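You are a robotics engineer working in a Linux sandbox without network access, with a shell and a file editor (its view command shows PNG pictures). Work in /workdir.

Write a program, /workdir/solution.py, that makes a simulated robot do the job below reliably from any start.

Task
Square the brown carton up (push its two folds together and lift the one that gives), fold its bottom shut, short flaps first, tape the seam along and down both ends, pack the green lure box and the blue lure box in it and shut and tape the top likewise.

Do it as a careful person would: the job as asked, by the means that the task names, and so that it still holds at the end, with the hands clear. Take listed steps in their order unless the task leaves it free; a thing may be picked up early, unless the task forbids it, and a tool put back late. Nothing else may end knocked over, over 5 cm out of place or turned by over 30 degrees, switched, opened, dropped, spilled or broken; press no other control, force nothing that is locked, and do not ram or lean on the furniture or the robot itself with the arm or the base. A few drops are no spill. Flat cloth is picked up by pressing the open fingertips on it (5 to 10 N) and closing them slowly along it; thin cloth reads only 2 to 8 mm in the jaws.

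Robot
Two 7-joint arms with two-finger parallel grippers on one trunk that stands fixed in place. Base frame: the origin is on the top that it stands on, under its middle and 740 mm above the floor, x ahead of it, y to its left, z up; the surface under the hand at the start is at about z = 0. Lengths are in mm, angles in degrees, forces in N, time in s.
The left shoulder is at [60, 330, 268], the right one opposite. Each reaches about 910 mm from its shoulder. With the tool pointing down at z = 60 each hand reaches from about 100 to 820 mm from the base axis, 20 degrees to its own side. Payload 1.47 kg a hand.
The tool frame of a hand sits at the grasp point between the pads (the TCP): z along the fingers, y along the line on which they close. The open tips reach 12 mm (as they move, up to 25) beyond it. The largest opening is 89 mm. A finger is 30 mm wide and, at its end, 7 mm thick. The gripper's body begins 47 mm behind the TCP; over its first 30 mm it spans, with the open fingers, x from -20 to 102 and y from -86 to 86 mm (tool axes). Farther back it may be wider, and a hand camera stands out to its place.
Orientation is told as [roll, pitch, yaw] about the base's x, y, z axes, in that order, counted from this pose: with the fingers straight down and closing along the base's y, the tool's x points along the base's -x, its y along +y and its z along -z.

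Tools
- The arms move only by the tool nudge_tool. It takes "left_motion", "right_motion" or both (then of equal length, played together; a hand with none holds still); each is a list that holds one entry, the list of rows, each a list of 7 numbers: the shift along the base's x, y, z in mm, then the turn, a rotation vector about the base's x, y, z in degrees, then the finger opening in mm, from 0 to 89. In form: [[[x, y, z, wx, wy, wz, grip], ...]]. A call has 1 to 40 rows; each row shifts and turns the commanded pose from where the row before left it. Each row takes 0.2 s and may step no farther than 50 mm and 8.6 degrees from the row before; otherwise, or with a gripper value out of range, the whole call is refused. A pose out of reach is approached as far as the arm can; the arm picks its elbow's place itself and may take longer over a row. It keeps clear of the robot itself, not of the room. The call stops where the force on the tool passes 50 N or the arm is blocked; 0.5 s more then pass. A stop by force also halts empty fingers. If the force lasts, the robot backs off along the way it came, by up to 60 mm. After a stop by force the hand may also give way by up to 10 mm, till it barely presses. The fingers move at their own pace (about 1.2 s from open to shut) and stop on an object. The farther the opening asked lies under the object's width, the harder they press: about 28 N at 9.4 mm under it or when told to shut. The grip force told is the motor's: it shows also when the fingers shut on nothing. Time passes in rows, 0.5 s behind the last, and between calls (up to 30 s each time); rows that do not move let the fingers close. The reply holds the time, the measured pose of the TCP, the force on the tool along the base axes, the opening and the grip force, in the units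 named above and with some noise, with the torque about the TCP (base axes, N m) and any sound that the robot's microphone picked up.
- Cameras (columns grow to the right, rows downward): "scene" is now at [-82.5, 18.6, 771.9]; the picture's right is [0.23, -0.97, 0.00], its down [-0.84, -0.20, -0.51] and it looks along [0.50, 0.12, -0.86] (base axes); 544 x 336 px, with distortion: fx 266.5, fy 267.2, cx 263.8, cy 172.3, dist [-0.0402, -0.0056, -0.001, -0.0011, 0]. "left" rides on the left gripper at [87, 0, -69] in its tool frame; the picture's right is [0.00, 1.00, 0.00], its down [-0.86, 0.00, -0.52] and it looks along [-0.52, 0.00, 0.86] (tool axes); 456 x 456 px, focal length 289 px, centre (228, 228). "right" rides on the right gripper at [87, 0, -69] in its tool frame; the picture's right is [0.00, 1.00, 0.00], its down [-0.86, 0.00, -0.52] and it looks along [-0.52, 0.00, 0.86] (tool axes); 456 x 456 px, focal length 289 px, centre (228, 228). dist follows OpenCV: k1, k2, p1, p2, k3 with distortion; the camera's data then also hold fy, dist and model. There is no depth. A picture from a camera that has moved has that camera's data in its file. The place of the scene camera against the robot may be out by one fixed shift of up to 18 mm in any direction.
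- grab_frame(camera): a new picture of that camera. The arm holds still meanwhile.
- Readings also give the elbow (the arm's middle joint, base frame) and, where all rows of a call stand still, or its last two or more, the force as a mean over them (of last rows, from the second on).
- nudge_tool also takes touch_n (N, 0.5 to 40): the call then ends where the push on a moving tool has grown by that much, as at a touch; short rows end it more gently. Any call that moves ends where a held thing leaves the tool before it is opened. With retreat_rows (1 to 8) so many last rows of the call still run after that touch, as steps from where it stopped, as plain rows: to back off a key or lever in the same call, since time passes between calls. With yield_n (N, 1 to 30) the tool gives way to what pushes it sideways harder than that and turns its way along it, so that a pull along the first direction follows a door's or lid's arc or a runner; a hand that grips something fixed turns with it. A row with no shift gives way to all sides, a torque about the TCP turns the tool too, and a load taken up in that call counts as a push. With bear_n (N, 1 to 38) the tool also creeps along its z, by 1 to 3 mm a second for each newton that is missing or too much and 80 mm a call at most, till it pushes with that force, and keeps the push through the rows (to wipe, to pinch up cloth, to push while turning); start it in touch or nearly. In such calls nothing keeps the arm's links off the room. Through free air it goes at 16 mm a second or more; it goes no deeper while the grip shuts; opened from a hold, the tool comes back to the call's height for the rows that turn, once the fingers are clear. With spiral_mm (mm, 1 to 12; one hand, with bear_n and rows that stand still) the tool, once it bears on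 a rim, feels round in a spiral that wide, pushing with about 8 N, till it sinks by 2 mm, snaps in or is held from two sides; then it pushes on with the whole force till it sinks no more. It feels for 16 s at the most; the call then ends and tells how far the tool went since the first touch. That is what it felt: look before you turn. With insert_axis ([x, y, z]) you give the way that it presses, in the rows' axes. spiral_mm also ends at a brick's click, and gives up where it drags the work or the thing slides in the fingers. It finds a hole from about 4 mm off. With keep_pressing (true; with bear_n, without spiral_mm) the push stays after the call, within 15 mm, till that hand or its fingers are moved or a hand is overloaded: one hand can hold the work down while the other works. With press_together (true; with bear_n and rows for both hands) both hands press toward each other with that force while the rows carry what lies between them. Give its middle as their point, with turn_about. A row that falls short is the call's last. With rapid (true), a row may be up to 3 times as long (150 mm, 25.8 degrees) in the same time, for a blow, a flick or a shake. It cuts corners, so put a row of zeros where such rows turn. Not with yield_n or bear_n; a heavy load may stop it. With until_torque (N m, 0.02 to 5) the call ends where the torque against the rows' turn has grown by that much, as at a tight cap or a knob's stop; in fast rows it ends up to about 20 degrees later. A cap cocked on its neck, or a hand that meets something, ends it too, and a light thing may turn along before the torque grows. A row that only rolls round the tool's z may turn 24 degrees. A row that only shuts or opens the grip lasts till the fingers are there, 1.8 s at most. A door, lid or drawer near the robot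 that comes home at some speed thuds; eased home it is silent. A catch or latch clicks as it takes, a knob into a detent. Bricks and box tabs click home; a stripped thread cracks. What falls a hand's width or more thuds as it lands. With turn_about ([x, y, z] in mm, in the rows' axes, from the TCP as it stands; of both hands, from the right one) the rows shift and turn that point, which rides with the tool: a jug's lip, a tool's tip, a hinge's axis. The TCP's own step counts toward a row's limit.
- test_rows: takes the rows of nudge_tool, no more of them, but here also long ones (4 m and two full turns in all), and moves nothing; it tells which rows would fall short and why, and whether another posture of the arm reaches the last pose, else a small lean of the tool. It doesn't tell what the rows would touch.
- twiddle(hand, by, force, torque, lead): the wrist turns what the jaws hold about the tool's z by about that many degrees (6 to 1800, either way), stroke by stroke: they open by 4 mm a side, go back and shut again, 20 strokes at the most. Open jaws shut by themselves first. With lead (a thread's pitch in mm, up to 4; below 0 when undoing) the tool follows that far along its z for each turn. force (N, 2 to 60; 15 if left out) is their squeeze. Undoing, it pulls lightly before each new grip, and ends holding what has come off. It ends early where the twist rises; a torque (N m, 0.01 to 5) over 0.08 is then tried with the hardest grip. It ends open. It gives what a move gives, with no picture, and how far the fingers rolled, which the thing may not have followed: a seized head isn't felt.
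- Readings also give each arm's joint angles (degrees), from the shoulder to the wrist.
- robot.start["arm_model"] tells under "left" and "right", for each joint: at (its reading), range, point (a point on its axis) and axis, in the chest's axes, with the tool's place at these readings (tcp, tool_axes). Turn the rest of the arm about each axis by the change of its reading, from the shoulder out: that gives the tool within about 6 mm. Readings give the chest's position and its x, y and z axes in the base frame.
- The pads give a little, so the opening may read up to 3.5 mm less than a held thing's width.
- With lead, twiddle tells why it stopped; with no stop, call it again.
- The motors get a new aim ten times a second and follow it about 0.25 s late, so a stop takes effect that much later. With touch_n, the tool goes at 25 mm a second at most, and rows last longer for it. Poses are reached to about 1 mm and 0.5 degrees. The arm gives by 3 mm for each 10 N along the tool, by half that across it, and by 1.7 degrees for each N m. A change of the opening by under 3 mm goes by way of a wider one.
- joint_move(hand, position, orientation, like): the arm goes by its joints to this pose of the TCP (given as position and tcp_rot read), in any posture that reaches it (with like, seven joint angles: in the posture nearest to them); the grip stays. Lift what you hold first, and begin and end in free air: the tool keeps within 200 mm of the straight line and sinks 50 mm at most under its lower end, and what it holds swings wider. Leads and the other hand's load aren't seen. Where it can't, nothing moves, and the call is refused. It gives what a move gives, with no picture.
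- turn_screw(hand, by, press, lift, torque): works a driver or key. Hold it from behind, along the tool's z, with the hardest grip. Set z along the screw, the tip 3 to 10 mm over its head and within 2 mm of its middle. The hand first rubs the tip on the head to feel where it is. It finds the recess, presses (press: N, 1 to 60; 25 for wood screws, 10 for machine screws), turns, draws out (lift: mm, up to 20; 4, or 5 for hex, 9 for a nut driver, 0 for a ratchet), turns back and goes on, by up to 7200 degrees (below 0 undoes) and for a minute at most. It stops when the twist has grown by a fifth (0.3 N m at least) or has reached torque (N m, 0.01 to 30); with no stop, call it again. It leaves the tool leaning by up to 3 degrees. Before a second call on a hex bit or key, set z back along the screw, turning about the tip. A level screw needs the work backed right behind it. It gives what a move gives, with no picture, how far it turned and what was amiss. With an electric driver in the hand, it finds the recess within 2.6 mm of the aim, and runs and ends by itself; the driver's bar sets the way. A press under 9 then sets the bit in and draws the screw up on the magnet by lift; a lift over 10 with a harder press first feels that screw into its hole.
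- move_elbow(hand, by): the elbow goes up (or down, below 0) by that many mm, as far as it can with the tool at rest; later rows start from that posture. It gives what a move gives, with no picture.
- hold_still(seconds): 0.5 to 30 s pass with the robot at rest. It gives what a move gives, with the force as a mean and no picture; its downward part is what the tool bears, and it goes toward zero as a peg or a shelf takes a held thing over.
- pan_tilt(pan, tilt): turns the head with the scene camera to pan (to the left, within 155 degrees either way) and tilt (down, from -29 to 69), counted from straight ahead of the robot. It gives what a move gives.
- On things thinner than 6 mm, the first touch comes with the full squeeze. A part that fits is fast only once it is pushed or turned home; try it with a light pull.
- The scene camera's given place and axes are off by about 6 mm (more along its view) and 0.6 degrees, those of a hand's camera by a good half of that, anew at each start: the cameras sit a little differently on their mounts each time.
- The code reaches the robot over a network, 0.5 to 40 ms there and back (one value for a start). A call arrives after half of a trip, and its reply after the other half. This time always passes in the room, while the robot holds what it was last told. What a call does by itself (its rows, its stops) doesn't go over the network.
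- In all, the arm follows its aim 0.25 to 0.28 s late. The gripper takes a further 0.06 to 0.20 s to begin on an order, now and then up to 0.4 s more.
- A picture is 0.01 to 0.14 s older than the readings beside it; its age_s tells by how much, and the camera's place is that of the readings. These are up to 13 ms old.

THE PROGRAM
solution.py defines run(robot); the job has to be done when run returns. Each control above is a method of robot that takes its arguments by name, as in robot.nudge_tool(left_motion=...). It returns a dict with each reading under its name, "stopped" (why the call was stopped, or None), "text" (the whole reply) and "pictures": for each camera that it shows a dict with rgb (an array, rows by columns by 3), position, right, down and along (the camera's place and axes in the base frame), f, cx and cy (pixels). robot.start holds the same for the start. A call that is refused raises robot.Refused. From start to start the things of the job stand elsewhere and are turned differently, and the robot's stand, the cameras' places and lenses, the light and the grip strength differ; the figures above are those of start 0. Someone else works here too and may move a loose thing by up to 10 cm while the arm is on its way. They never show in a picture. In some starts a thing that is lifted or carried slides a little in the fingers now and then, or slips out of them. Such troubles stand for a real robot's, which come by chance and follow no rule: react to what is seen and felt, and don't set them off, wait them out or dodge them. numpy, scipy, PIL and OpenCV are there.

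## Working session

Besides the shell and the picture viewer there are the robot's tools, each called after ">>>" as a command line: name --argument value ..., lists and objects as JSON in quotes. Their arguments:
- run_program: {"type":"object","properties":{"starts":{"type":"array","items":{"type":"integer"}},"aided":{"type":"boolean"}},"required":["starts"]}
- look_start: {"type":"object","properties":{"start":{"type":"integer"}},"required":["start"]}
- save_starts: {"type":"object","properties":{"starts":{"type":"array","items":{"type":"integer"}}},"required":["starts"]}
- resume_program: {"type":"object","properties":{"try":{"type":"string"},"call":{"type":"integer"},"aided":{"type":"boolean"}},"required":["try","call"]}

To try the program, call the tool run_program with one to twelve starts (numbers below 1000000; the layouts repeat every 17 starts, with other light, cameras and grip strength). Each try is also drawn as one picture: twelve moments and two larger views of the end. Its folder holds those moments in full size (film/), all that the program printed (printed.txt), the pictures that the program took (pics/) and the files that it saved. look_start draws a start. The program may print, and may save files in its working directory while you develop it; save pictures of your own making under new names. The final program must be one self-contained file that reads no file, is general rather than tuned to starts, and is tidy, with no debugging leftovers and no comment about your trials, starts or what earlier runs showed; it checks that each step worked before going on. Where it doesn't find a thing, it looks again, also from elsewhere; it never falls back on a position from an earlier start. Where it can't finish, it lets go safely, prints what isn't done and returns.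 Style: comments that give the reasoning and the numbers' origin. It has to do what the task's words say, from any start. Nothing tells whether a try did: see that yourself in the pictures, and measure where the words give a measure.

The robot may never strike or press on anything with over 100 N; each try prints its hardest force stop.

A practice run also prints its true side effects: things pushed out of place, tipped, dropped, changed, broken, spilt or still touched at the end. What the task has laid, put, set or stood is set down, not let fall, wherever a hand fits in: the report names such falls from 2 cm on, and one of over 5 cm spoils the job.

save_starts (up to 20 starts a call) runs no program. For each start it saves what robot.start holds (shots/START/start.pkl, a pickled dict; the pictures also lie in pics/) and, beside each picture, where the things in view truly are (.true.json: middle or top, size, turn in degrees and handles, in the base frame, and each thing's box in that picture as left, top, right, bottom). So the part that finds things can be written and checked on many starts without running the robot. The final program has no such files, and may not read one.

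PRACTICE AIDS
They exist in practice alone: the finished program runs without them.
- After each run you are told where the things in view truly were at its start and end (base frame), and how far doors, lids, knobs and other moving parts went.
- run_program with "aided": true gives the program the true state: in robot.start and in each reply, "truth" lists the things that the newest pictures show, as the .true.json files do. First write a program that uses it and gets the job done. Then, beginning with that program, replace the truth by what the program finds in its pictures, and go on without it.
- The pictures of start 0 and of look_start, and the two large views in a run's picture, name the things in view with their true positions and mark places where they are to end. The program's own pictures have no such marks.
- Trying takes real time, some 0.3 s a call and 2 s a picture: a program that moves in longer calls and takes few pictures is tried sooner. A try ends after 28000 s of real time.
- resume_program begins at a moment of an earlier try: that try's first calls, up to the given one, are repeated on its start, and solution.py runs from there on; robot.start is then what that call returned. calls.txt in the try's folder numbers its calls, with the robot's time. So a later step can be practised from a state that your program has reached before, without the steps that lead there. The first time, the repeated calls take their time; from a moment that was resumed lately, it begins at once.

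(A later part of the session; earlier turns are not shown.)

```bash
cd /workdir; tail -n +441 src/d_job.py; cat src/e_run.py
```

```text
        def far(angle):
            return carton.on_flap(ahead, upright(ahead, 28), angle, 64, aside=-70)

        def near(angle):
            return carton.on_flap(-ahead, upright(-ahead, 14), angle, 52, 60, aside=-70)

        rig.set_grip(left=89, right=0)
        rig.travel(LEFT, [shifted(holder(0), along * 15 + Z * 80), holder(0), holder(97)])
        rig.travel(RIGHT, [shifted(short(0), Z * 80 - along * 20), short(0), short(97)])
        rig.move({LEFT: [shifted(holder(0), along * 15)] + [holder(a) for a in np.linspace(0, 45, 9)],
                  RIGHT: [shifted(short(0), -along * 15)] + [short(a) for a in np.linspace(0, 45, 9)]})
        rig.go(RIGHT, *[short(a) for a in np.linspace(50, 93, 9)])
        rig.go(LEFT, *[holder(a) for a in np.linspace(50, 93, 9)])
        rig.go(RIGHT, shifted(short(93), Z * 25 - along * 10), shifted(short(93), Z * 140 - along * 70), step=25)
        rig.press(LEFT, -Z, HOLD_FORCE, 3, 30)
        rig.travel(RIGHT, [shifted(far(0), ahead * 20 + Z * 70), far(0), far(50)], mind_other=False)
        rig.go(RIGHT, shifted(far(0), ahead * 15))
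        if rig.go(RIGHT, *[far(a) for a in np.linspace(0, 54, 14)], touch_n=15):      # a crease alone takes 8
            raise Trouble('the far flap jams on a short one')
        rig.go(LEFT, shifted(rig.pose[LEFT], Z * 20 - ahead * 7), shifted(rig.pose[LEFT], Z * 110 - ahead * 35 + along * 40), step=15)
        rig.go(RIGHT, *[far(a) for a in np.linspace(60, 88, 6)])
        rig.press(RIGHT, -Z, HOLD_FORCE, 3, 20)
        rig.set_grip(left=60)
        rig.travel(LEFT, [shifted(near(0), Z * 70 - ahead * 25), near(0), near(78)], mind_other=False)
        rig.go(LEFT, shifted(near(0), -ahead * 20), *[near(a) for a in np.linspace(0, 78, 14)])
        rig.wait(3)
        if np.linalg.norm(rig.force(LEFT)) < 2:
            raise Trouble('a hand has missed its flap')
        rig.move({hand: [flap(a) for a in np.linspace(78, 35, 8)] + [shifted(flap(35), outward * 20 + Z * 100)]
                  for hand, flap, outward in ((LEFT, near, -ahead), (RIGHT, far, ahead))})
        rig.rest(RIGHT, LEFT)
        if self.carton(HALF_SHUT, OPEN, AJAR).flaps != AJAR:
            raise Trouble('the long flaps stay up')

    # ----- taping -----

    def reach_gun(self, way_for, opening):
        """Hover at the first of the poses that way_for gives for the gun's place, and look again from there."""
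        rig = self.rig
        place = self.eyes.gun()
        rig.set_grip(right=opening)
        rig.travel(RIGHT, way_for(*place))
        seen = self.eyes.gun(search=False)
        if np.linalg.norm(seen[0] - place[0]) > 25 or seen[1] @ place[1] < cos(12):
            raise Trouble('the tape gun is not where it was')
        return seen

    def slide_gun(self, goal):
        """Draw the gun over the bench by its knob, which the fingers can pinch from any side."""
        rig = self.rig

        def way_for(origin, forward, turn):
            stops = [(at + gun_axes(to) @ ROLL_AT, to) for at, to in ((origin, forward), goal)]
            if forward @ goal[1] < cos(45):
                stops[1:1] = (TURNING_PLACE, forward), (TURNING_PLACE, goal[1])
            way = [on_tips(knob + Z * ROLL_TOP, upright(rot(Z, turn) @ to), 40) for knob, to in stops]
            return [shifted(way[0], Z * 70), *way, shifted(way[-1], Z * 50)]

        place = self.eyes.gun()
        turn = max(range(-150, 181, 30), key=lambda turn: min(rig.margin(RIGHT, way_for(*place, turn)), 30) - abs(turn) / 30)
        _, start, *way, _ = way_for(*self.reach_gun(lambda *place: way_for(*place, turn), 50), turn)
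        rig.go(RIGHT, shifted(start, Z * 14))
        if not rig.go(RIGHT, shifted(start, -Z * 8), step=2, touch_n=3):
            raise Trouble('the fingers did not meet the tape gun')
        rig.shift(RIGHT, Z * 1.5)       # the tips reach farther as they shut
        rig.set_grip(right=0)
        if abs(rig.width(RIGHT) - 2 * KNOB_RADIUS) > 5:
            raise Trouble('the knob of the tape gun is not in the fingers')
        rig.go(RIGHT, *[(level(tcp, rig.pose[RIGHT][0][2]), axes) for tcp, axes in way], step=10)
        rig.set_grip(right=50)
        rig.shift(RIGHT, Z * 70)
        rig.rest(RIGHT)

    def fetch_gun(self):
        """See that the gun lies on its plate, to the right of the work. One that has slipped out may lie anyhow."""
        for _ in range(6):
            try:
                origin, forward = self.eyes.gun(search=False)
                axes = gun_axes(forward)
            except Trouble:
                views = self.eyes.all_round()
                origin, axes = self.eyes.fallen_gun(views)
            on_plate = axes[2, 2] > cos(10)
            if on_plate and origin[1] < -440 and axes[:, 0] @ GUN_STATION[1] > cos(45):
                return
            try:
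                if on_plate:
                    self.slide_gun(GUN_STATION)
                else:
                    self.lay_gun(self.hang_gun(origin, axes, views))
            except OutOfReach:
                if self.put_back:
                    raise
                roll = origin + axes @ (ROLL_AT + Z * 29)
                top = roll + Z * (29 * abs(axes[2, 2]) + ROLL_RADIUS * np.hypot(*axes[2, :2]))
                self.drag(top, TURNING_PLACE, level(axes[:, 0]), np.clip(wrap(yaw_of(GUN_STATION[1]) - yaw_of(axes[:, 0])), -40, 40), 16)
        raise Trouble('the tape gun does not come to lie as it should')

    def hang_gun(self, origin, axes, views):
        """Pinch the handle's end and lift it: the gun swivels between the pads till it hangs nose down.
        Tells which way round the fingers close on it."""
        rig = self.rig
        others = [block for name, block in rig.things.items() if name != 'gun']

        def way_for(origin, axes, closing, slant):
            across, roll = axes @ closing, origin + axes @ ROLL_AT
            fingers = rot(across, slant) @ axes[:, 0]
            grasp = backed_off((origin + axes @ GUN_END, attitude(fingers, np.cross(across, fingers))), 10)     # mid-pad
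            grasp = shifted(grasp, Z * max(on_tips(Z * 2, grasp[1], 22)[0][2] - grasp[0][2], 0))
            # It hangs 290 long, and from the left it must pass over the carton.
            hanging = vec(min(roll[0], 370), roll[1], 340 if roll[1] < -170 else 490), upright(np.cross(Z, across))
            return [backed_off(grasp, 90), grasp, shifted(grasp, Z * 10), hanging]

        def merit(pinch):
            way = way_for(origin, axes, *pinch)
            jaws = way[1][0] + OPEN_JAWS[:, :3] @ way[1][1].T
            room = min(10 + 2 * (block_distance(jaws, block) - OPEN_JAWS[:, 3]).min() for block in ROOM + others)
            room = min(room, rig.margin(RIGHT, way, others), 20) if room > -20 else room
            return room - 10 * way[1][1][2, 2] - 25 * abs(pinch[0][2]) * (room > 0)

        pinch = max(((closing, slant) for closing in (Y, -Y, Z, -Z) if abs(axes[2] @ closing) < .8
                     for slant in range(-135, 136, 15) if (rot(axes @ closing, slant) @ axes[:, 0])[2] < -.4), key=merit)
        rig.set_grip(right=70)
        rig.travel(RIGHT, way_for(origin, axes, *pinch))
        seen = self.eyes.fallen_gun(views + [self.eyes.picture(RIGHT)])
        if np.linalg.norm(seen[0] - origin) > 30 or np.linalg.norm(turn_between(axes, seen[1])) > 30:
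            raise Trouble('the tape gun is not where it was')
        before, grasp, *lift = way_for(*seen, *pinch)
        rig.go(RIGHT, before, backed_off(grasp, 45))
        if rig.go(RIGHT, grasp, step=5, touch_n=6):
            raise Trouble('the fingers landed on something by the tape gun')
        rig.set_grip(right=0)
        if not 18 < rig.width(RIGHT) < 38:
            raise Trouble('the tape gun is not in the fingers')
        del rig.things['gun']
        rig.load[RIGHT] = np.array([[0, 0, 70, 25], [0, 0, 165, 70], [0, 0, 245, 45]])
        self.put_back = lambda: rig.holds(RIGHT) and self.lay_gun(pinch[0].sum())
        rig.go(RIGHT, *lift, step=15, settle=4)
        return pinch[0].sum()

    def lay_gun(self, sign):
        """Lower the hanging gun onto its nose at the station, and lay its handle back. Pinched across its
        depth, it can only be stood on roll and roller, where the next pinch finds room across its width."""
        rig = self.rig
        place, forward = GUN_STATION
        flat = rig.width(RIGHT) < HANDLE_SIZE[1:].mean()
        axes, left = gun_attitude(yaw_of(forward), *(ON_PLATE if flat else ON_ROLLER)), np.cross(Z, forward)
        nose = level(place + gun_axes(forward) @ ROLLER_AT, ROLLER_AT[2] if flat else ROLLER_RADIUS)
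        camera = np.cross(Z, axes @ (Y if flat else Z) * sign)

        def at(t, lean):
            """The nose is drawn along a little, for it would jam if it were pushed."""
            rise = rot(left, (1 - t) * (80 if flat else 40))
            pinch = nose + rise @ axes @ (GUN_END - ROLLER_AT) + Z * 35 * (1 - t) ** 2
            return backed_off((pinch, rot(left, -lean) @ upright(camera)), 10)

        # The pads' friction holds it off plumb by up to 15 degrees; leaning the hand puts that on the right side.
        way = [shifted(at(0, 0), Z * 20), shifted(at(0, 35), Z * 20)] + [at(t, 35 - 25 * t ** 2) for t in np.linspace(0, 1, 13)]
        rig.travel(RIGHT, way)
        rig.go(RIGHT, *way[1:], step=12)
        self.put_back, rig.load[RIGHT] = None, NO_LOAD
        rig.set_grip(right=60)
        rig.go(RIGHT, backed_off(rig.pose[RIGHT], 90), step=25)
        self.eyes.note_gun(nose - axes @ ROLLER_AT, axes)
        rig.rest(RIGHT)

    def take_gun(self):
        rig = self.rig

        def way_for(origin, forward):
            grasp = origin + gun_axes(forward) @ GUN_GRASP, upright(forward, -GUN_SLANT)
            return [shifted(backed_off(grasp, 45), Z * 45), backed_off(grasp, 45), grasp, shifted(grasp, GUN_LIFT)]

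        origin, forward = self.eyes.gun()
        if rig.margin(RIGHT, way_for(origin, forward)) < 12 or origin[0] > 300:
            self.slide_gun(GUN_STATION)
        place = self.reach_gun(way_for, 60)
        _, before, grasp, lifted = way_for(*place)
        rig.go(RIGHT, before)
        if rig.go(RIGHT, grasp, step=5, touch_n=6):
            raise Trouble('the fingers landed on the tape gun')
        rig.set_grip(right=0)
        if abs(rig.width(RIGHT) - HANDLE_SIZE[1]) > 4:
            raise Trouble('the tape gun is not in the fingers')
        self.hold_gun(*self.eyes.held_gun(on_bench=True))
        del rig.things['gun']
        self.put_back = lambda: rig.holds(RIGHT) and self.return_gun(*place)
        rig.go(RIGHT, lifted, step=25, settle=4)

    def hold_gun(self, slant, grasp):
        origin, axes = self.gun_in_hand = gun_in_hand(slant, grasp)
        self.rig.load[RIGHT] = np.array([[*(origin + axes @ vec(*at)), radius] for *at, radius in GUN_BALLS])

    def check_gun(self):
        """The gun may have turned or slid in the fingers, and tape only takes if the roller lies flat."""
        slant, grasp = self.eyes.held_gun()
        self.hold_gun(slant, grasp)
        if abs(slant - GUN_SLANT) > 8 or np.linalg.norm(grasp - GUN_GRASP) > 12:
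            raise Trouble('the tape gun has slid in the fingers')

    def return_gun(self, place, forward):
        rig = self.rig
        with contextlib.suppress(Trouble):
            self.hold_gun(*self.eyes.held_gun())
        origin, axes = self.gun_in_hand
        tool = gun_axes(forward) @ axes.T
        end = place - tool @ origin, tool
        rig.travel(RIGHT, [shifted(end, GUN_LIFT), shifted(end, Z * 20), end, backed_off(end, 45)])
        rig.go(RIGHT, shifted(end, Z * 20), step=30)
        if not rig.shift(RIGHT, -Z * 45, step=3, touch_n=5):
            raise Trouble('the tape gun found no ground')
        self.put_back, rig.load[RIGHT] = None, NO_LOAD
        rig.set_grip(right=55)
        rig.go(RIGHT, backed_off(rig.pose[RIGHT], 40), shifted(backed_off(rig.pose[RIGHT], 45), Z * 50), step=25)
        self.eyes.note_gun(place, gun_axes(forward))
        rig.rest(RIGHT)

    def tidy_gun(self):
        self.fetch_gun()
        for _ in range(3):
            origin, forward = self.eyes.gun()
            if np.linalg.norm(origin - self.gun_home[0]) < 25 and forward @ self.gun_home[1] > cos(15):
                return
            self.slide_gun(self.gun_home)
        raise Trouble('the tape gun is not back in its place')

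    def gun_at(self, carton, along, height, rise):
        """The right hand's pose for the roller's middle over the seam's line and above the top. The gun
        moves to the right, and its handle has risen so far from that way."""
        forward, axle = carton.along * cos(rise) - Z * sin(rise), np.cross(carton.along, Z)
        origin, axes = self.gun_in_hand
        tool = np.column_stack([forward, np.cross(axle, forward), axle]) @ axes.T
        return carton.at(0, along, carton.top + height) - tool @ (origin + axes @ ROLLER_AT), tool

    def roll(self, by, count, push, stiffness, free):
        """Roll along in some stretches, and set the roller's push anew after each."""
        rig, force = self.rig, TOP_FORCE if push[2] else END_FORCE
        try:
            rig.press(RIGHT, push, force, stiffness, 35, free)
            for _ in range(3):      # tape rips off the roll as soon as it has taken
                if 'rip' not in rig.sounds:
                    rig.shift(RIGHT, push, settle=3)
            for _ in range(count):
                rig.shift(RIGHT, by / count, step=6, settle=3)
                rig.press(RIGHT, push, force, stiffness, 12, free)
        except Trouble:
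            if rig.holds(RIGHT):        # part the tape while the carton is still held
                rig.go(RIGHT, shifted(rig.pose[RIGHT], -push * 30), shifted(rig.pose[RIGHT], Z * 110 - level(push) * 80), step=20)
            raise

    def bring_gun(self, carton):
        """To the start of the tack, in a posture from which the whole strip can be laid as well."""
        stations = [(-70, 90, 45), (-10, 12, 45), (-190, 80, 45), *TO_LEFT_END, (ROLLER_OUT, 15, 80), (-END, 12, 45),
                    (-ROLLER_OUT, -TAIL, 40), (-ROLLER_OUT - 110, 110, 40)]
        self.rig.travel(RIGHT, [self.gun_at(carton, *station) for station in stations], mind_other=False)

    def tack(self, carton):
        """The left hand shuts the long flaps, and a short piece of tape takes over from it."""
        rig = self.rig

        def shutting(angle):
            """A fingertip on each long flap, 50 from its crease."""
            opening = min(SHORT - 100 * sin(angle), 89)
            return on_tips(carton.at(0, 80, carton.top + 50 * cos(angle)), upright(carton.along, 14), opening), opening

        rig.set_grip(left=89)
        rig.travel(LEFT, [shifted(shutting(0)[0], Z * 60), shutting(90)[0]])
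        for angle in (30, 45, 57, 70, 85):
            pose, opening = shutting(angle)
            rig.go(LEFT, pose, grip=opening, step=8)
        rig.hold_down(LEFT, 30)
        if abs(rig.measured(LEFT)[0][2] - shutting(90)[0][0][2]) > 7:
            raise Trouble('the long flaps do not lie flat')
        self.bring_gun(carton)
        self.check_gun()
        rig.go(RIGHT, self.gun_at(carton, -10, 22, 45), step=25)
        rig.sounds.clear()
        self.roll(-carton.along * 90, 2, -Z, 1.8, self.tare(RIGHT))
        rig.go(RIGHT, self.gun_at(carton, -110, 30, 45), self.gun_at(carton, -190, 80, 45), step=20)
        rig.shift(LEFT, Z * 60, step=20)
        if rig.sounds.count('rip') < 2:       # the roll gives one for about each 25 mm
            raise Trouble('the tape did not take')
        carton.flaps = SHUT
        rig.things['carton'] = carton.block()

    def strip(self, carton):
        """One strip up the left end, along the seam and down the right end."""
        rig = self.rig
        way, out = -carton.along, ROLLER_OUT

        def through(*stations, step):
            rig.go(RIGHT, *[self.gun_at(carton, *station) for station in stations], step=step)

        # The left hand bears on the near flap's crease, where the gun passes it.
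        hold = on_tips(carton.at(-66, 20, carton.top), upright(-carton.ahead, 28), 89)
        rig.set_grip(left=89)
        rig.travel(LEFT, [shifted(hold, Z * 60), hold])
        rig.go(LEFT, shifted(hold, Z * 3), step=15)
        rig.hold_down(LEFT, 30)
        self.check_gun()
        through(*TO_LEFT_END, step=30)
        free = self.tare(RIGHT)
        rig.sounds.clear()
        self.roll(Z * (TAIL - 12), 2, way, 1.2, free)
        # Round each corner the roller is lifted off, for it would jam on the step between wall and flaps.
        through((out + 4, -12, 92), (out + 4, 18, 80), (END - 17, 18, 55), step=12)
        began, heard = rig.sounds[-1:] == ['rip'], len(rig.sounds)
        self.roll(way * (2 * END - 30), 5, -Z, 1.9, free)
        through((13 - END, 18, 50), (-out - 4, 18, 40), (-out - 4, -13, 40), step=12)
        whole = began and 'snap' not in rig.sounds[heard:]
        rig.sounds.clear()
        self.roll(-Z * (TAIL - 13), 2, -way, 1.7, free)
        self.strip_laid = whole and rig.sounds[:1] == ['rip']
        # Drawn off the wall, the tape parts on the blade.
        through((-out - 30, -TAIL, 40), (-out - 80, 70 - TAIL, 40), (-out - 110, 110, 40), step=20)
        rig.go(LEFT, shifted(hold, Z * 30), shifted(hold, Z * 80), step=20)
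        rig.rest(LEFT)
        if not self.strip_laid:
            raise Trouble('the tape did not run from end to end')

    def tape(self, waist):
        self.fetch_gun()
        if not self.strip_laid:
            tacked = self.eyes.taped(self.carton(waist, AJAR)).sum() >= 5
            self.take_gun()
            carton = self.eyes.standing(waist, SHUT if tacked else AJAR)
            if tacked:
                self.bring_gun(carton)
            else:
                self.tack(carton)
            self.strip(carton)
            self.put_back()
        whole = self.eyes.taped(self.eyes.standing(waist, SHUT)).all()
        self.strip_laid = False
        if not whole:
            raise Trouble('the seam is not taped all along')

    # ----- turning over and packing -----

    def carton(self, waist, *stages):
        """The standing carton. If it has been pushed from the work place, it is taken back there first."""
        carton = self.eyes.standing(waist, *stages)
        if not carton.in_place():
            self.make_room()
            self.carry_carton(carton)
            carton = self.eyes.standing(waist, *stages)
        return carton

    def carry_carton(self, carton, roll=0):
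        """Squeeze the end walls between the fingertips and take the carton to the work place. On the
        way it may roll toward the robot, by 180 degrees or by the last 90 of them."""
        rig = self.rig
        squeeze = {LEFT: 0., RIGHT: 0.}
        # Its middle goes just high enough for its corners and the hands to clear the bench.
        heights = {0: carton.waist + vec(0, 10, 10, 10, 10), 90: (carton.waist, 100, 110, 90, HALF_SHUT + 10),
                   180: (HALF_OPEN, 155, 155, 125, HALF_SHUT + 10)}[roll]

        def at(hand, t, gap=0.):
            # The wrists stay above and ahead of the fingertips all the way, so the hands tilt over
            # from one edge of their tips to the other.
            yaw, rolled = rot(Z, wrap(90 - yaw_of(carton.along)) * t), 180 - roll * (1 - t) if roll else 0
            inward, up = -SIDE[hand] * (yaw @ carton.along), yaw @ rot(carton.along, 20 - rolled) @ Z
            tilt = np.interp(rolled, (0, 76, 180), (45, 0, -38)) if roll else 70
            axes, edge = attitude(inward * cos(tilt) - up * sin(tilt), -up), 15 * np.sign(tilt)
            middle = level(carton.middle + (WORK_PLACE - carton.middle) * t, np.interp(t, (0, .15, .5, .8, 1), heights))
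            if roll == 180:     # farther out, or the wrists would come too near the shoulders
                middle += X * 50 * sin(rolled)
            if roll == 90:      # the hands begin level, and hold it above its middle to keep off the bench
                middle += yaw @ rot(carton.along, -90 * t) @ Z * 25
            touch = middle - inward * (END + gap - squeeze[hand]) + up * edge
            return touch - axes @ vec(-edge, 0, tip_length(60)), axes

        def keep_squeeze(t, most):
            for _ in range(10):
                missing = 14 - sum(SIDE[hand] * rig.force(hand)[1] for hand in HANDS) / 2
                if abs(missing) < 2.5:
                    return
                for hand in HANDS:
                    squeeze[hand] += np.clip(missing / 5, -2, 2)
                if squeeze[LEFT] > most:
                    break
                rig.move({hand: [at(hand, t)] for hand in HANDS}, settle=2)
            raise Trouble('the hands have no hold on the carton')

        def set_down():
            free = sum(rig.force(hand)[2] for hand in HANDS)
            room = min((middles[:, 2] - radii).min() for middles, radii in map(rig.balls, HANDS))
            for _ in range(int(room / 2)):
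                rig.move({hand: [shifted(rig.pose[hand], -Z * 2)] for hand in HANDS}, settle=3)
                if sum(rig.force(hand)[2] for hand in HANDS) > free + 3:
                    break
            self.put_back = None
            rig.move({hand: [shifted(rig.pose[hand], Y * SIDE[hand] * 25), shifted(rig.pose[hand], vec(0, SIDE[hand] * 45, 130))]
                      for hand in HANDS}, step=20)

        rig.set_grip(left=60, right=60)
        for hand in HANDS:
            rig.travel(hand, [shifted(at(hand, 0, 40), Z * 80)] + [at(hand, t) for t in np.linspace(0, 1, 13)])
        rig.move({hand: [at(hand, 0, 25), at(hand, 0, 4)] for hand in HANDS}, step=20)
        rig.move({hand: [at(hand, 0)] for hand in HANDS}, step=2, settle=2)
        self.put_back = set_down
        keep_squeeze(0, 15)
        most = squeeze[LEFT] + 7        # if it takes more, the fingertips have slid off the walls
        for leg in np.linspace(0, 1, 31)[1:].reshape(6, 5):
            rig.move({hand: [at(hand, t) for t in leg] for hand in HANDS}, step=15, settle=2)
            keep_squeeze(leg[-1], most)
        set_down()
        rig.things['carton'] = Carton(WORK_PLACE, Y, HALF_SHUT if roll else carton.waist).block()
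        rig.rest(RIGHT, LEFT)

    def turn_over(self):
        """If it slides in the hands on the way, it is set down on a long wall and rolled on from there."""
        for _ in range(4):
            self.make_room()
            carton = self.eyes.standing(HALF_OPEN, SHUT)      # its outline is much the same whichever side is up
            if self.eyes.taped(carton).mean() > .5:
                roll = 180
            elif self.eyes.wall_up(carton):
                roll, carton = 90, Carton(carton.at((HALF_SHUT - HALF_OPEN) / 2, 0, 0), carton.along, SHORT / 2 + CARD)
            else:
                return
            self.carry_carton(carton, roll if carton.in_place() else 0)
        raise Trouble('the carton has not turned over')

    def pack(self, name):
        """The knuckles are as wide as the carton, and would lift it on their way out. So the hand goes
        in turned by 30 degrees, which leaves 4 mm on each side, and one box lies on the other."""
        rig = self.rig
        for _ in range(3):
            carton = self.carton(HALF_SHUT, OPEN)
            middle, along = carton.at(0, 0, 2 * CARD + LURE_BOX[2] * (LURES.index(name) + .5)), rot(Z, 30) @ carton.along
            if name in self.over_carton and self.eyes.holds_lure(carton, name):
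                break
            plan = self.plan_lure(name, [(middle - carton.along * 6 * sign, along * sign) for sign in (1, -1)], 190, (0,))
            if plan[0] < 5:
                self.set_aside(name)
                continue
            self.over_carton.add(name)
            hand = self.carry_lure(name, plan, 190, 56)
            seen = self.eyes.lure_below(hand, lure_block(middle, along))
            rig.rest(hand)
            if seen:
                break
        else:
            raise Trouble(f'the {name} lure box is not in the carton')
        rig.things[name] = lure_block(middle, along)
        self.loose.remove(name)

    def steps(self):
        return [('look over the bench', self.survey), ('slide the carton into place and set the head camera', self.aim_camera),
                ('square the carton up', self.square_up), ('stand it bottom up', self.stand_up),
                ('set it square', self.set_square), ('fold the bottom', self.fold_bottom),
                ('tape the bottom', lambda: self.tape(HALF_OPEN)),
                ('turn the carton over', self.turn_over), ('pack the green lure box', lambda: self.pack('green')),
                ('pack the blue lure box', lambda: self.pack('blue')), ('fold the top', self.fold_top),
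                ('tape the top', lambda: self.tape(HALF_SHUT)), ('put the tape gun back', self.tidy_gun)]


def run(robot):
    """Do the steps in their order. Each looks first, so one that went wrong is simply tried again."""
    job = Job(robot)
    steps = job.steps()
    for index, (name, step) in enumerate(steps):
        for _ in range(ATTEMPTS):
            try:
                step()
                break
            except (Trouble, robot.Refused) as trouble:
                print(f'Could not {name}: {trouble}.')
                job.recover()
        else:
            print('Not done:', '; '.join(name for name, _ in steps[index:]))
            return
    print('The carton is packed and taped.')
```

```bash
cd /workdir; cat dev/harness.py dev/h_cycles.py dev/h_drop.py dev/h_gunfilm.py dev/h_tails.py dev/h_noleaf.py dev/h_stop.py; ls runs | tail -30; grep -E "DROP|LOST|FETCHED|TROUBLE|> (drag|slide_gun|hang_gun|lay_gun)" runs/080_*/log.txt | cut -c1-230
```

```text
_log=open('log.txt','w')
np.set_printoptions(precision=1,suppress=True,linewidth=220)
def log(*a):
    _log.write(' '.join(f'{v:.1f}' if isinstance(v,float) else str(v) for v in a)+'\n'); _log.flush()
_N=[0];_STEP=[0];_T={}
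_call=Rig.call
def _brief():
    out=[]
    for n,t in _T.items():
        if 'brown carton ' in n and 'now' in t:
            if 'left wall' in n or 'right wall' in n or (abs(t['now'])<4 and 'flap' in n): continue
            out.append(''.join(w[0] for w in n.replace('brown carton ','').split())+f":{t['now']}")
        elif n=='brown carton' or 'lure' in n or 'gun' in n: out.append(f"{n[:5]}@{[int(v) for v in t['centre']]}y{t['yaw']:.0f}t{t.get('tilt',0):.0f}".replace(' ',''))
    return ' '.join(sorted(out))
def _logged(self,control,**k):
    n=len(self.sounds); r=_call(self,control,**k); _N[0]+=1
    if control=='grab_frame':
        import pickle
        _T.clear(); _T.update({t['name']:t for t in r.get('truth',[])})
        pickle.dump(dict(camera=k['camera'],pic=r['pictures'][k['camera']],last={a:b for a,b in self.last.items() if a not in('pictures','text')},step=_STEP[0],things=dict(self.things),load=dict(self.load),cal=(_JOB[0].eyes.correction,_JOB[0].eyes.bench)),open(f'frame_{_N[0]:03d}.pkl','wb'))
        log(f"#{_N[0]} {self.last['time_s']:.0f}s pic",k['camera'],_brief())
    else:
        hs=[h for h in HANDS if h+'_motion' in k or k.get('hand')==h]
        log(f"#{_N[0]} {r['time_s']:.0f}s",control[:5],*[f"{h[0].upper()} {np.round(self.measured(h)[0]).astype(int)} F{self.force(h)} w{self.width(h)}"+(f" g{self.last[h+'_grip_force']:.0f}" if self.opening[h]==0 else '')+(f" q{self.posture(h).astype(int)}" if control=='joint_move' else '') for h in hs],
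            {a:b for a,b in k.items() if a in('touch_n','bear_n')} or '',*self.sounds[n:],'' if not r['stopped'] else 'STOP '+r['stopped'][11:75], '')
        if 'out of reach' in r['text']: log('   !!',[l for l in r['text'].split('\n') if 'out of reach' in l],self.posture(LEFT),self.posture(RIGHT))
    return r
Rig.call=_logged
def _f(v):
    if isinstance(v,Carton): return f'{v.middle[:2]} y{yaw_of(v.along):.1f} skew{v.skew:.1f} {v.flaps}'
    if isinstance(v,(tuple,list)): return '('+' '.join(_f(x) for x in v)+')'
    if isinstance(v,np.ndarray): return f'y{yaw_of(v):.1f}' if v.shape==(3,) and abs(np.linalg.norm(v)-1)<1e-6 else ''.join(str(int(x)) for x in v) if v.dtype==bool else str(v) if v.ndim==1 else '..'
    return f'{v:.2f}' if isinstance(v,(float,np.floating)) else str(v)
def _spy(cls,name):
    f=getattr(cls,name)
    def g(*a,**k):
        r=f(*a,**k); log('   >',name,*[x for x in a[1:2] if isinstance(x,str)],_f(r)); return r
    setattr(cls,name,g)
for _n in('find_lying','find_standing','find_lure','find_gun'): _spy(View,_n)
for _n in('fallen_gun','wall_up','taped','lure_below','holds_lure','held_gun'): _spy(Eyes,_n)
for _n in('plan_lure','parking_place','drag'): _spy(Job,_n)
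_JOB=[None]; _init=Job.__init__; _steps=Job.steps
def _i(self,robot): _init(self,robot); _JOB[0]=self
Job.__init__=_i
def _wrap(i,name,f):
    def g():
        import traceback
        log('=====',i,name,'call',_N[0]); _STEP[0]=i
        try: f(); after(_JOB[0],i)
        except Trouble as t:
            log('TROUBLE',t,[f.line[:60] for f in traceback.extract_tb(t.__traceback__)[1:3]]); _JOB[0].rig.call('grab_frame',camera='scene'); raise
    return name,g
def _s(self):
    if FIRST: prepare(self)
    return [_wrap(i,*s) for i,s in enumerate(_steps(self)) if FIRST<=i<=LAST]
Job.steps=_s
def after(job,i): pass
_run=run
def run(robot):
    import pickle,traceback
    if 'arm_model' not in robot.start or 'chest position' not in robot.start:
        d=pickle.load(open('/workdir/shots/7/start.pkl','rb'))
        for k in('arm_model','chest position'): robot.start.setdefault(k,d[k])
    _N[0]=CALL0
    try: _run(robot); log('===== end call',_N[0])
    except Exception:
        log(*[l for l in traceback.format_exc().split('\n') if '~~' not in l and '^^' not in l and 'File' not in l][-7:]); log('Traceback')
def prepare(job):
    import pickle,glob
    d=pickle.load(open([f for f in sorted(glob.glob(f'/workdir/runs/{FROM}/frame_*.pkl')) if int(f[-7:-4])<=CALL0][-1],'rb'))
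    job.eyes.correction,job.eyes.bench=d['cal']; job.rig.things=d['things']; job.gun_home=GUN_STATION
    job.loose=list(LURES)[max(0,min(2,FIRST-8)):]
    for h in HANDS:
        if job.rig.last[h+'_grip_force']>10: job.rig.opening[h]=0

# practice only: drop the gun from taping poses again and again and fetch it
def _truth(job):
    for cam in('scene',RIGHT):
        t=[t for t in job.rig.call('grab_frame',camera=cam).get('truth',[]) if 'gun' in t['name']]
        if t: return t[0]['centre'],t[0]['yaw'],t[0]['tilt']
def _cycles(self):
    rig=self.rig; rs=np.random.RandomState(int(abs(self.gun_home[0][0]*1000))%9999)
    for k in range(CYCLES):
        self.take_gun(); carton=self.eyes.standing(HALF_OPEN,AJAR,SHUT)
        if k==0: self.tack(carton); rig.rest(LEFT); st=(-190,80,45)
        else:
            st=(-ROLLER_OUT-rs.uniform(55,110),rs.uniform(0,70),rs.uniform(35,50))
            rig.travel(RIGHT,[self.gun_at(carton,*st)])
        rig.load[RIGHT]=NO_LOAD; self.put_back=None
        with contextlib.suppress(Trouble): rig.shift(RIGHT,vec(0,-40,60)*rs.uniform(.3,1),grip=89,step=rs.uniform(10,30))
        rig.wait(2); self.recover(); t0=rig.last['time_s']
        log('DROP',k,_truth(self))
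        for a in range(4):
            try: self.fetch_gun(); break
            except (Trouble,rig.robot.Refused) as t: log('TROUBLE',t); self.recover()
        else: log('LOST',k,_truth(self)); return
        log('FETCHED',k,_truth(self),rig.last['time_s']-t0)
_s0=Job.steps
Job.steps=lambda self:_s0(self)+[_wrap(6,'cycles',lambda:_once(self))]
def _once(self):
    try: _cycles(self)
    except Trouble as t: log('CYCLE TROUBLE',t); self.recover()
CYCLES=4
for _n in('slide_gun','hang_gun','lay_gun'): _spy(Job,_n)

# practice only: after the bottom is folded, let the gun go at a chosen moment of the taping
_mv=Rig.move; _DR={'n':0,'done':False}
_gun_at=Job.gun_at
def _which(): return int(abs(_JOB[0].gun_home[0][0]*100))%len(_SPOTS)
_SPOTS=[((-ROLLER_OUT-80,70-TAIL,40),.55),((ROLLER_OUT+4,18,80),.9),((-190,80,45),.5),((-ROLLER_OUT-80,70-TAIL,40),.55),((-ROLLER_OUT-110,110,40),.8),((-100,60,45),.9)]
def _ga(self,carton,*st):
    p=_gun_at(self,carton,*st)
    if np.allclose(st,_SPOTS[_which()][0]): _DR['pose']=p
    return p
Job.gun_at=_ga
def _move(self,paths,*a,**k):
    if not _DR['done'] and RIGHT in paths and 'pose' in _DR and self.holds(RIGHT):
        hit=[i for i,p in enumerate(paths[RIGHT]) if p is _DR['pose']]
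        if hit:
            i=hit[0]; prev=paths[RIGHT][i-1] if i else self.pose[RIGHT]
            mid=blend(prev,paths[RIGHT][i],20)[int(_SPOTS[_which()][1]*20)-1]
            _DR['done']=True
            _mv(self,{RIGHT:paths[RIGHT][:i]+[mid]},*a,**k)
            self.load[RIGHT]=NO_LOAD; self.set_grip(right=60); self.wait(2); self.set_grip(right=0)
            raise Trouble(f'DROPPED at spot {_which()}')
    return _mv(self,paths,*a,**k)
Rig.move=_move

# practice only: true gun pose after every few rows of the hanging and laying
_go=Rig.go
def _go2(self,hand,*poses,**k):
    if k.get('step') in(12,15) and hand==RIGHT and len(self.load[RIGHT])==3:
        pts=[p for a,b in zip([self.pose[hand],*poses],poses) for p in blend(a,b,steps_between(a,b,70,20))]
        for p in pts:
            _go(self,hand,p,**k); r=self.call('grab_frame',camera='scene')
            t=[t for t in r.get('truth',[]) if 'gun' in t['name']]
            log('     gun',t and (t[0]['centre'],t[0]['yaw'],t[0]['tilt'],t[0].get('handles')),'M',self.last['right_moment'])
        return False
    return _go(self,hand,*poses,**k)
Rig.go=_go2
def _look(job,hand,place,side,lean):
    axes=upright(side,lean)
    job.rig.travel(hand,[(place-axes@vec(87,0,-69),axes)]); job.rig.call('grab_frame',camera=hand); job.rig.rest(hand)
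def after(job,i):
    try:
        if i==0 and LEAF:
            for y in(-250,-80): _look(job,RIGHT,vec(420,y,290),-X,22)
        if i in(6,11):
            c=job.eyes.standing(HALF_OPEN if i==6 else HALF_SHUT,SHUT)
            for h in HANDS: _look(job,h,c.at(0,SIDE[h]*(END+170),c.top+110),c.along*SIDE[h],15)
    except Trouble as t: log('look failed',t)
LEAF=True
LEAF=False

# practice only: after a drop, look from everywhere and stop
_tape=Job.tape
def _tp(self,waist):
    if not _DR['done']: return _tape(self,waist)
    self.eyes.picture(); self.eyes.picture(RIGHT)
    for hand,place in LOOKOUTS:
        with contextlib.suppress(Trouble):
            self.eyes.from_above(hand,place); self.rig.rest(hand)
Job.tape=_tp
075_start56
075_start57
075_start58
075_start59
075_start60
075_start61
075_start62
076_start54
077_start63
077_start64
077_start65
077_start66
077_start67
077_start68
077_start69
077_start70
077_start71
077_start72
077_start73
077_start74
078_start54
079_start54
080_start75
080_start76
080_start77
080_start78
080_start79
080_start80
080_start81
080_start82
runs/080_start75/log.txt:DROP 0 ([313.0, -271.0, 49.0], -84.0, 90)
runs/080_start75/log.txt:TROUBLE the tape gun is not in the fingers
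runs/080_start75/log.txt:TROUBLE the tape gun is not in the fingers
runs/080_start75/log.txt:TROUBLE the fingers met nothing to slide
runs/080_start75/log.txt:TROUBLE the tape gun is not in the fingers
runs/080_start75/log.txt:LOST 0 ([326.0, -271.0, 49.0], -84.0, 90)
runs/080_start76/log.txt:TROUBLE stopped in row 2 (left hand): the held thing left the tool; the commanded pose is now the measured one ['fold, across = self.place_flat()', 'self.make_room([flat_block(*place) for place in self.dra
runs/080_start76/log.txt:   > slide_gun None
runs/080_start76/log.txt:CYCLE TROUBLE stopped in row 7 (right hand): the held thing left the tool; the commanded pose is now the measured one
runs/080_start77/log.txt:   > slide_gun None
runs/080_start77/log.txt:DROP 0 ([385.0, -174.0, 27.0], -119.0, 176)
runs/080_start77/log.txt:TROUBLE the tape gun is not to be seen on the bench
runs/080_start77/log.txt:TROUBLE the tape gun is not to be seen on the bench
runs/080_start77/log.txt:TROUBLE the tape gun is not to be seen on the bench
runs/080_start77/log.txt:TROUBLE the tape gun is not to be seen on the bench
runs/080_start77/log.txt:LOST 0 ([385.0, -174.0, 27.0], -119.0, 176)
runs/080_start78/log.txt:   > slide_gun None
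runs/080_start78/log.txt:DROP 0 ([285.0, -262.0, 29.0], -133.0, 0)
runs/080_start78/log.txt:   > slide_gun None
runs/080_start78/log.txt:FETCHED 0 ([271.0, -508.0, 29.0], 13.0, 0) 27.8
runs/080_start78/log.txt:DROP 1 ([283.0, -283.0, 29.0], -118.0, 0)
runs/080_start78/log.txt:   > slide_gun None
runs/080_start78/log.txt:FETCHED 1 ([271.0, -509.0, 29.0], 13.0, 0) 27.6
runs/080_start78/log.txt:DROP 2 ([211.0, -300.0, 29.0], -118.0, 0)
runs/080_start78/log.txt:   > drag None
runs/080_start78/log.txt:   > slide_gun None
runs/080_start78/log.txt:FETCHED 2 ([271.0, -508.0, 29.0], 12.0, 0) 41.8
runs/080_start78/log.txt:DROP 3 ([234.0, -251.0, 29.0], -108.0, 0)
runs/080_start78/log.txt:   > slide_gun None
runs/080_start78/log.txt:FETCHED 3 ([272.0, -509.0, 29.0], 13.0, 0) 27.4
runs/080_start79/log.txt:DROP 0 ([393.0, -224.0, 49.0], -108.0, 90)
runs/080_start79/log.txt:TROUBLE stopped in row 3 (right hand): the force on the tool passed its limit at 50 N (the readings are from after the stop); the commanded pose is now the measured one
runs/080_start79/log.txt:TROUBLE the tape gun is not to be seen on the bench
runs/080_start79/log.txt:TROUBLE the tape gun is not to be seen on the bench
runs/080_start79/log.txt:TROUBLE the tape gun is not to be seen on the bench
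runs/080_start79/log.txt:LOST 0 ([353.0, -154.0, 49.0], -140.0, 90)
runs/080_start80/log.txt:DROP 0 ([388.0, -199.0, 29.0], -122.0, 0)
runs/080_start80/log.txt:TROUBLE the tape gun is not to be seen on the bench
runs/080_start80/log.txt:TROUBLE the tape gun is not to be seen on the bench
runs/080_start80/log.txt:TROUBLE the tape gun is not to be seen on the bench
runs/080_start80/log.txt:TROUBLE the tape gun is not to be seen on the bench
runs/080_start80/log.txt:LOST 0 ([388.0, -199.0, 29.0], -122.0, 0)
runs/080_start81/log.txt:   > slide_gun None
runs/080_start81/log.txt:DROP 0 ([274.0, -185.0, 29.0], -127.0, 0)
runs/080_start81/log.txt:   > slide_gun None
runs/080_start81/log.txt:FETCHED 0 ([276.0, -508.0, 29.0], 13.0, 0) 30.7
runs/080_start81/log.txt:DROP 1 ([263.0, -264.0, 29.0], -66.0, 0)
runs/080_start81/log.txt:   > slide_gun None
runs/080_start81/log.txt:FETCHED 1 ([273.0, -509.0, 29.0], 12.0, 0) 24.2
runs/080_start81/log.txt:DROP 2 None
runs/080_start81/log.txt:TROUBLE the tape gun is not to be seen on the bench
runs/080_start81/log.txt:TROUBLE the tape gun is not to be seen on the bench
runs/080_start81/log.txt:TROUBLE the tape gun is not to be seen on the bench
runs/080_start81/log.txt:TROUBLE the tape gun is not to be seen on the bench
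runs/080_start81/log.txt:LOST 2 None
runs/080_start82/log.txt:   > slide_gun None
runs/080_start82/log.txt:DROP 0 ([346.0, -235.0, 29.0], -118.0, 0)
runs/080_start82/log.txt:   > slide_gun None
runs/080_start82/log.txt:FETCHED 0 ([269.0, -510.0, 29.0], 12.0, 0) 28.2
runs/080_start82/log.txt:DROP 1 None
runs/080_start82/log.txt:   > drag None
runs/080_start82/log.txt:   > hang_gun 1.00
runs/080_start82/log.txt:   > lay_gun None
runs/080_start82/log.txt:TROUBLE the tape gun is not to be seen on the bench
runs/080_start82/log.txt:TROUBLE the tape gun is not to be seen on the bench
runs/080_start82/log.txt:TROUBLE the tape gun is not to be seen on the bench
runs/080_start82/log.txt:TROUBLE the tape gun is not to be seen on the bench
runs/080_start82/log.txt:LOST 1 None
```

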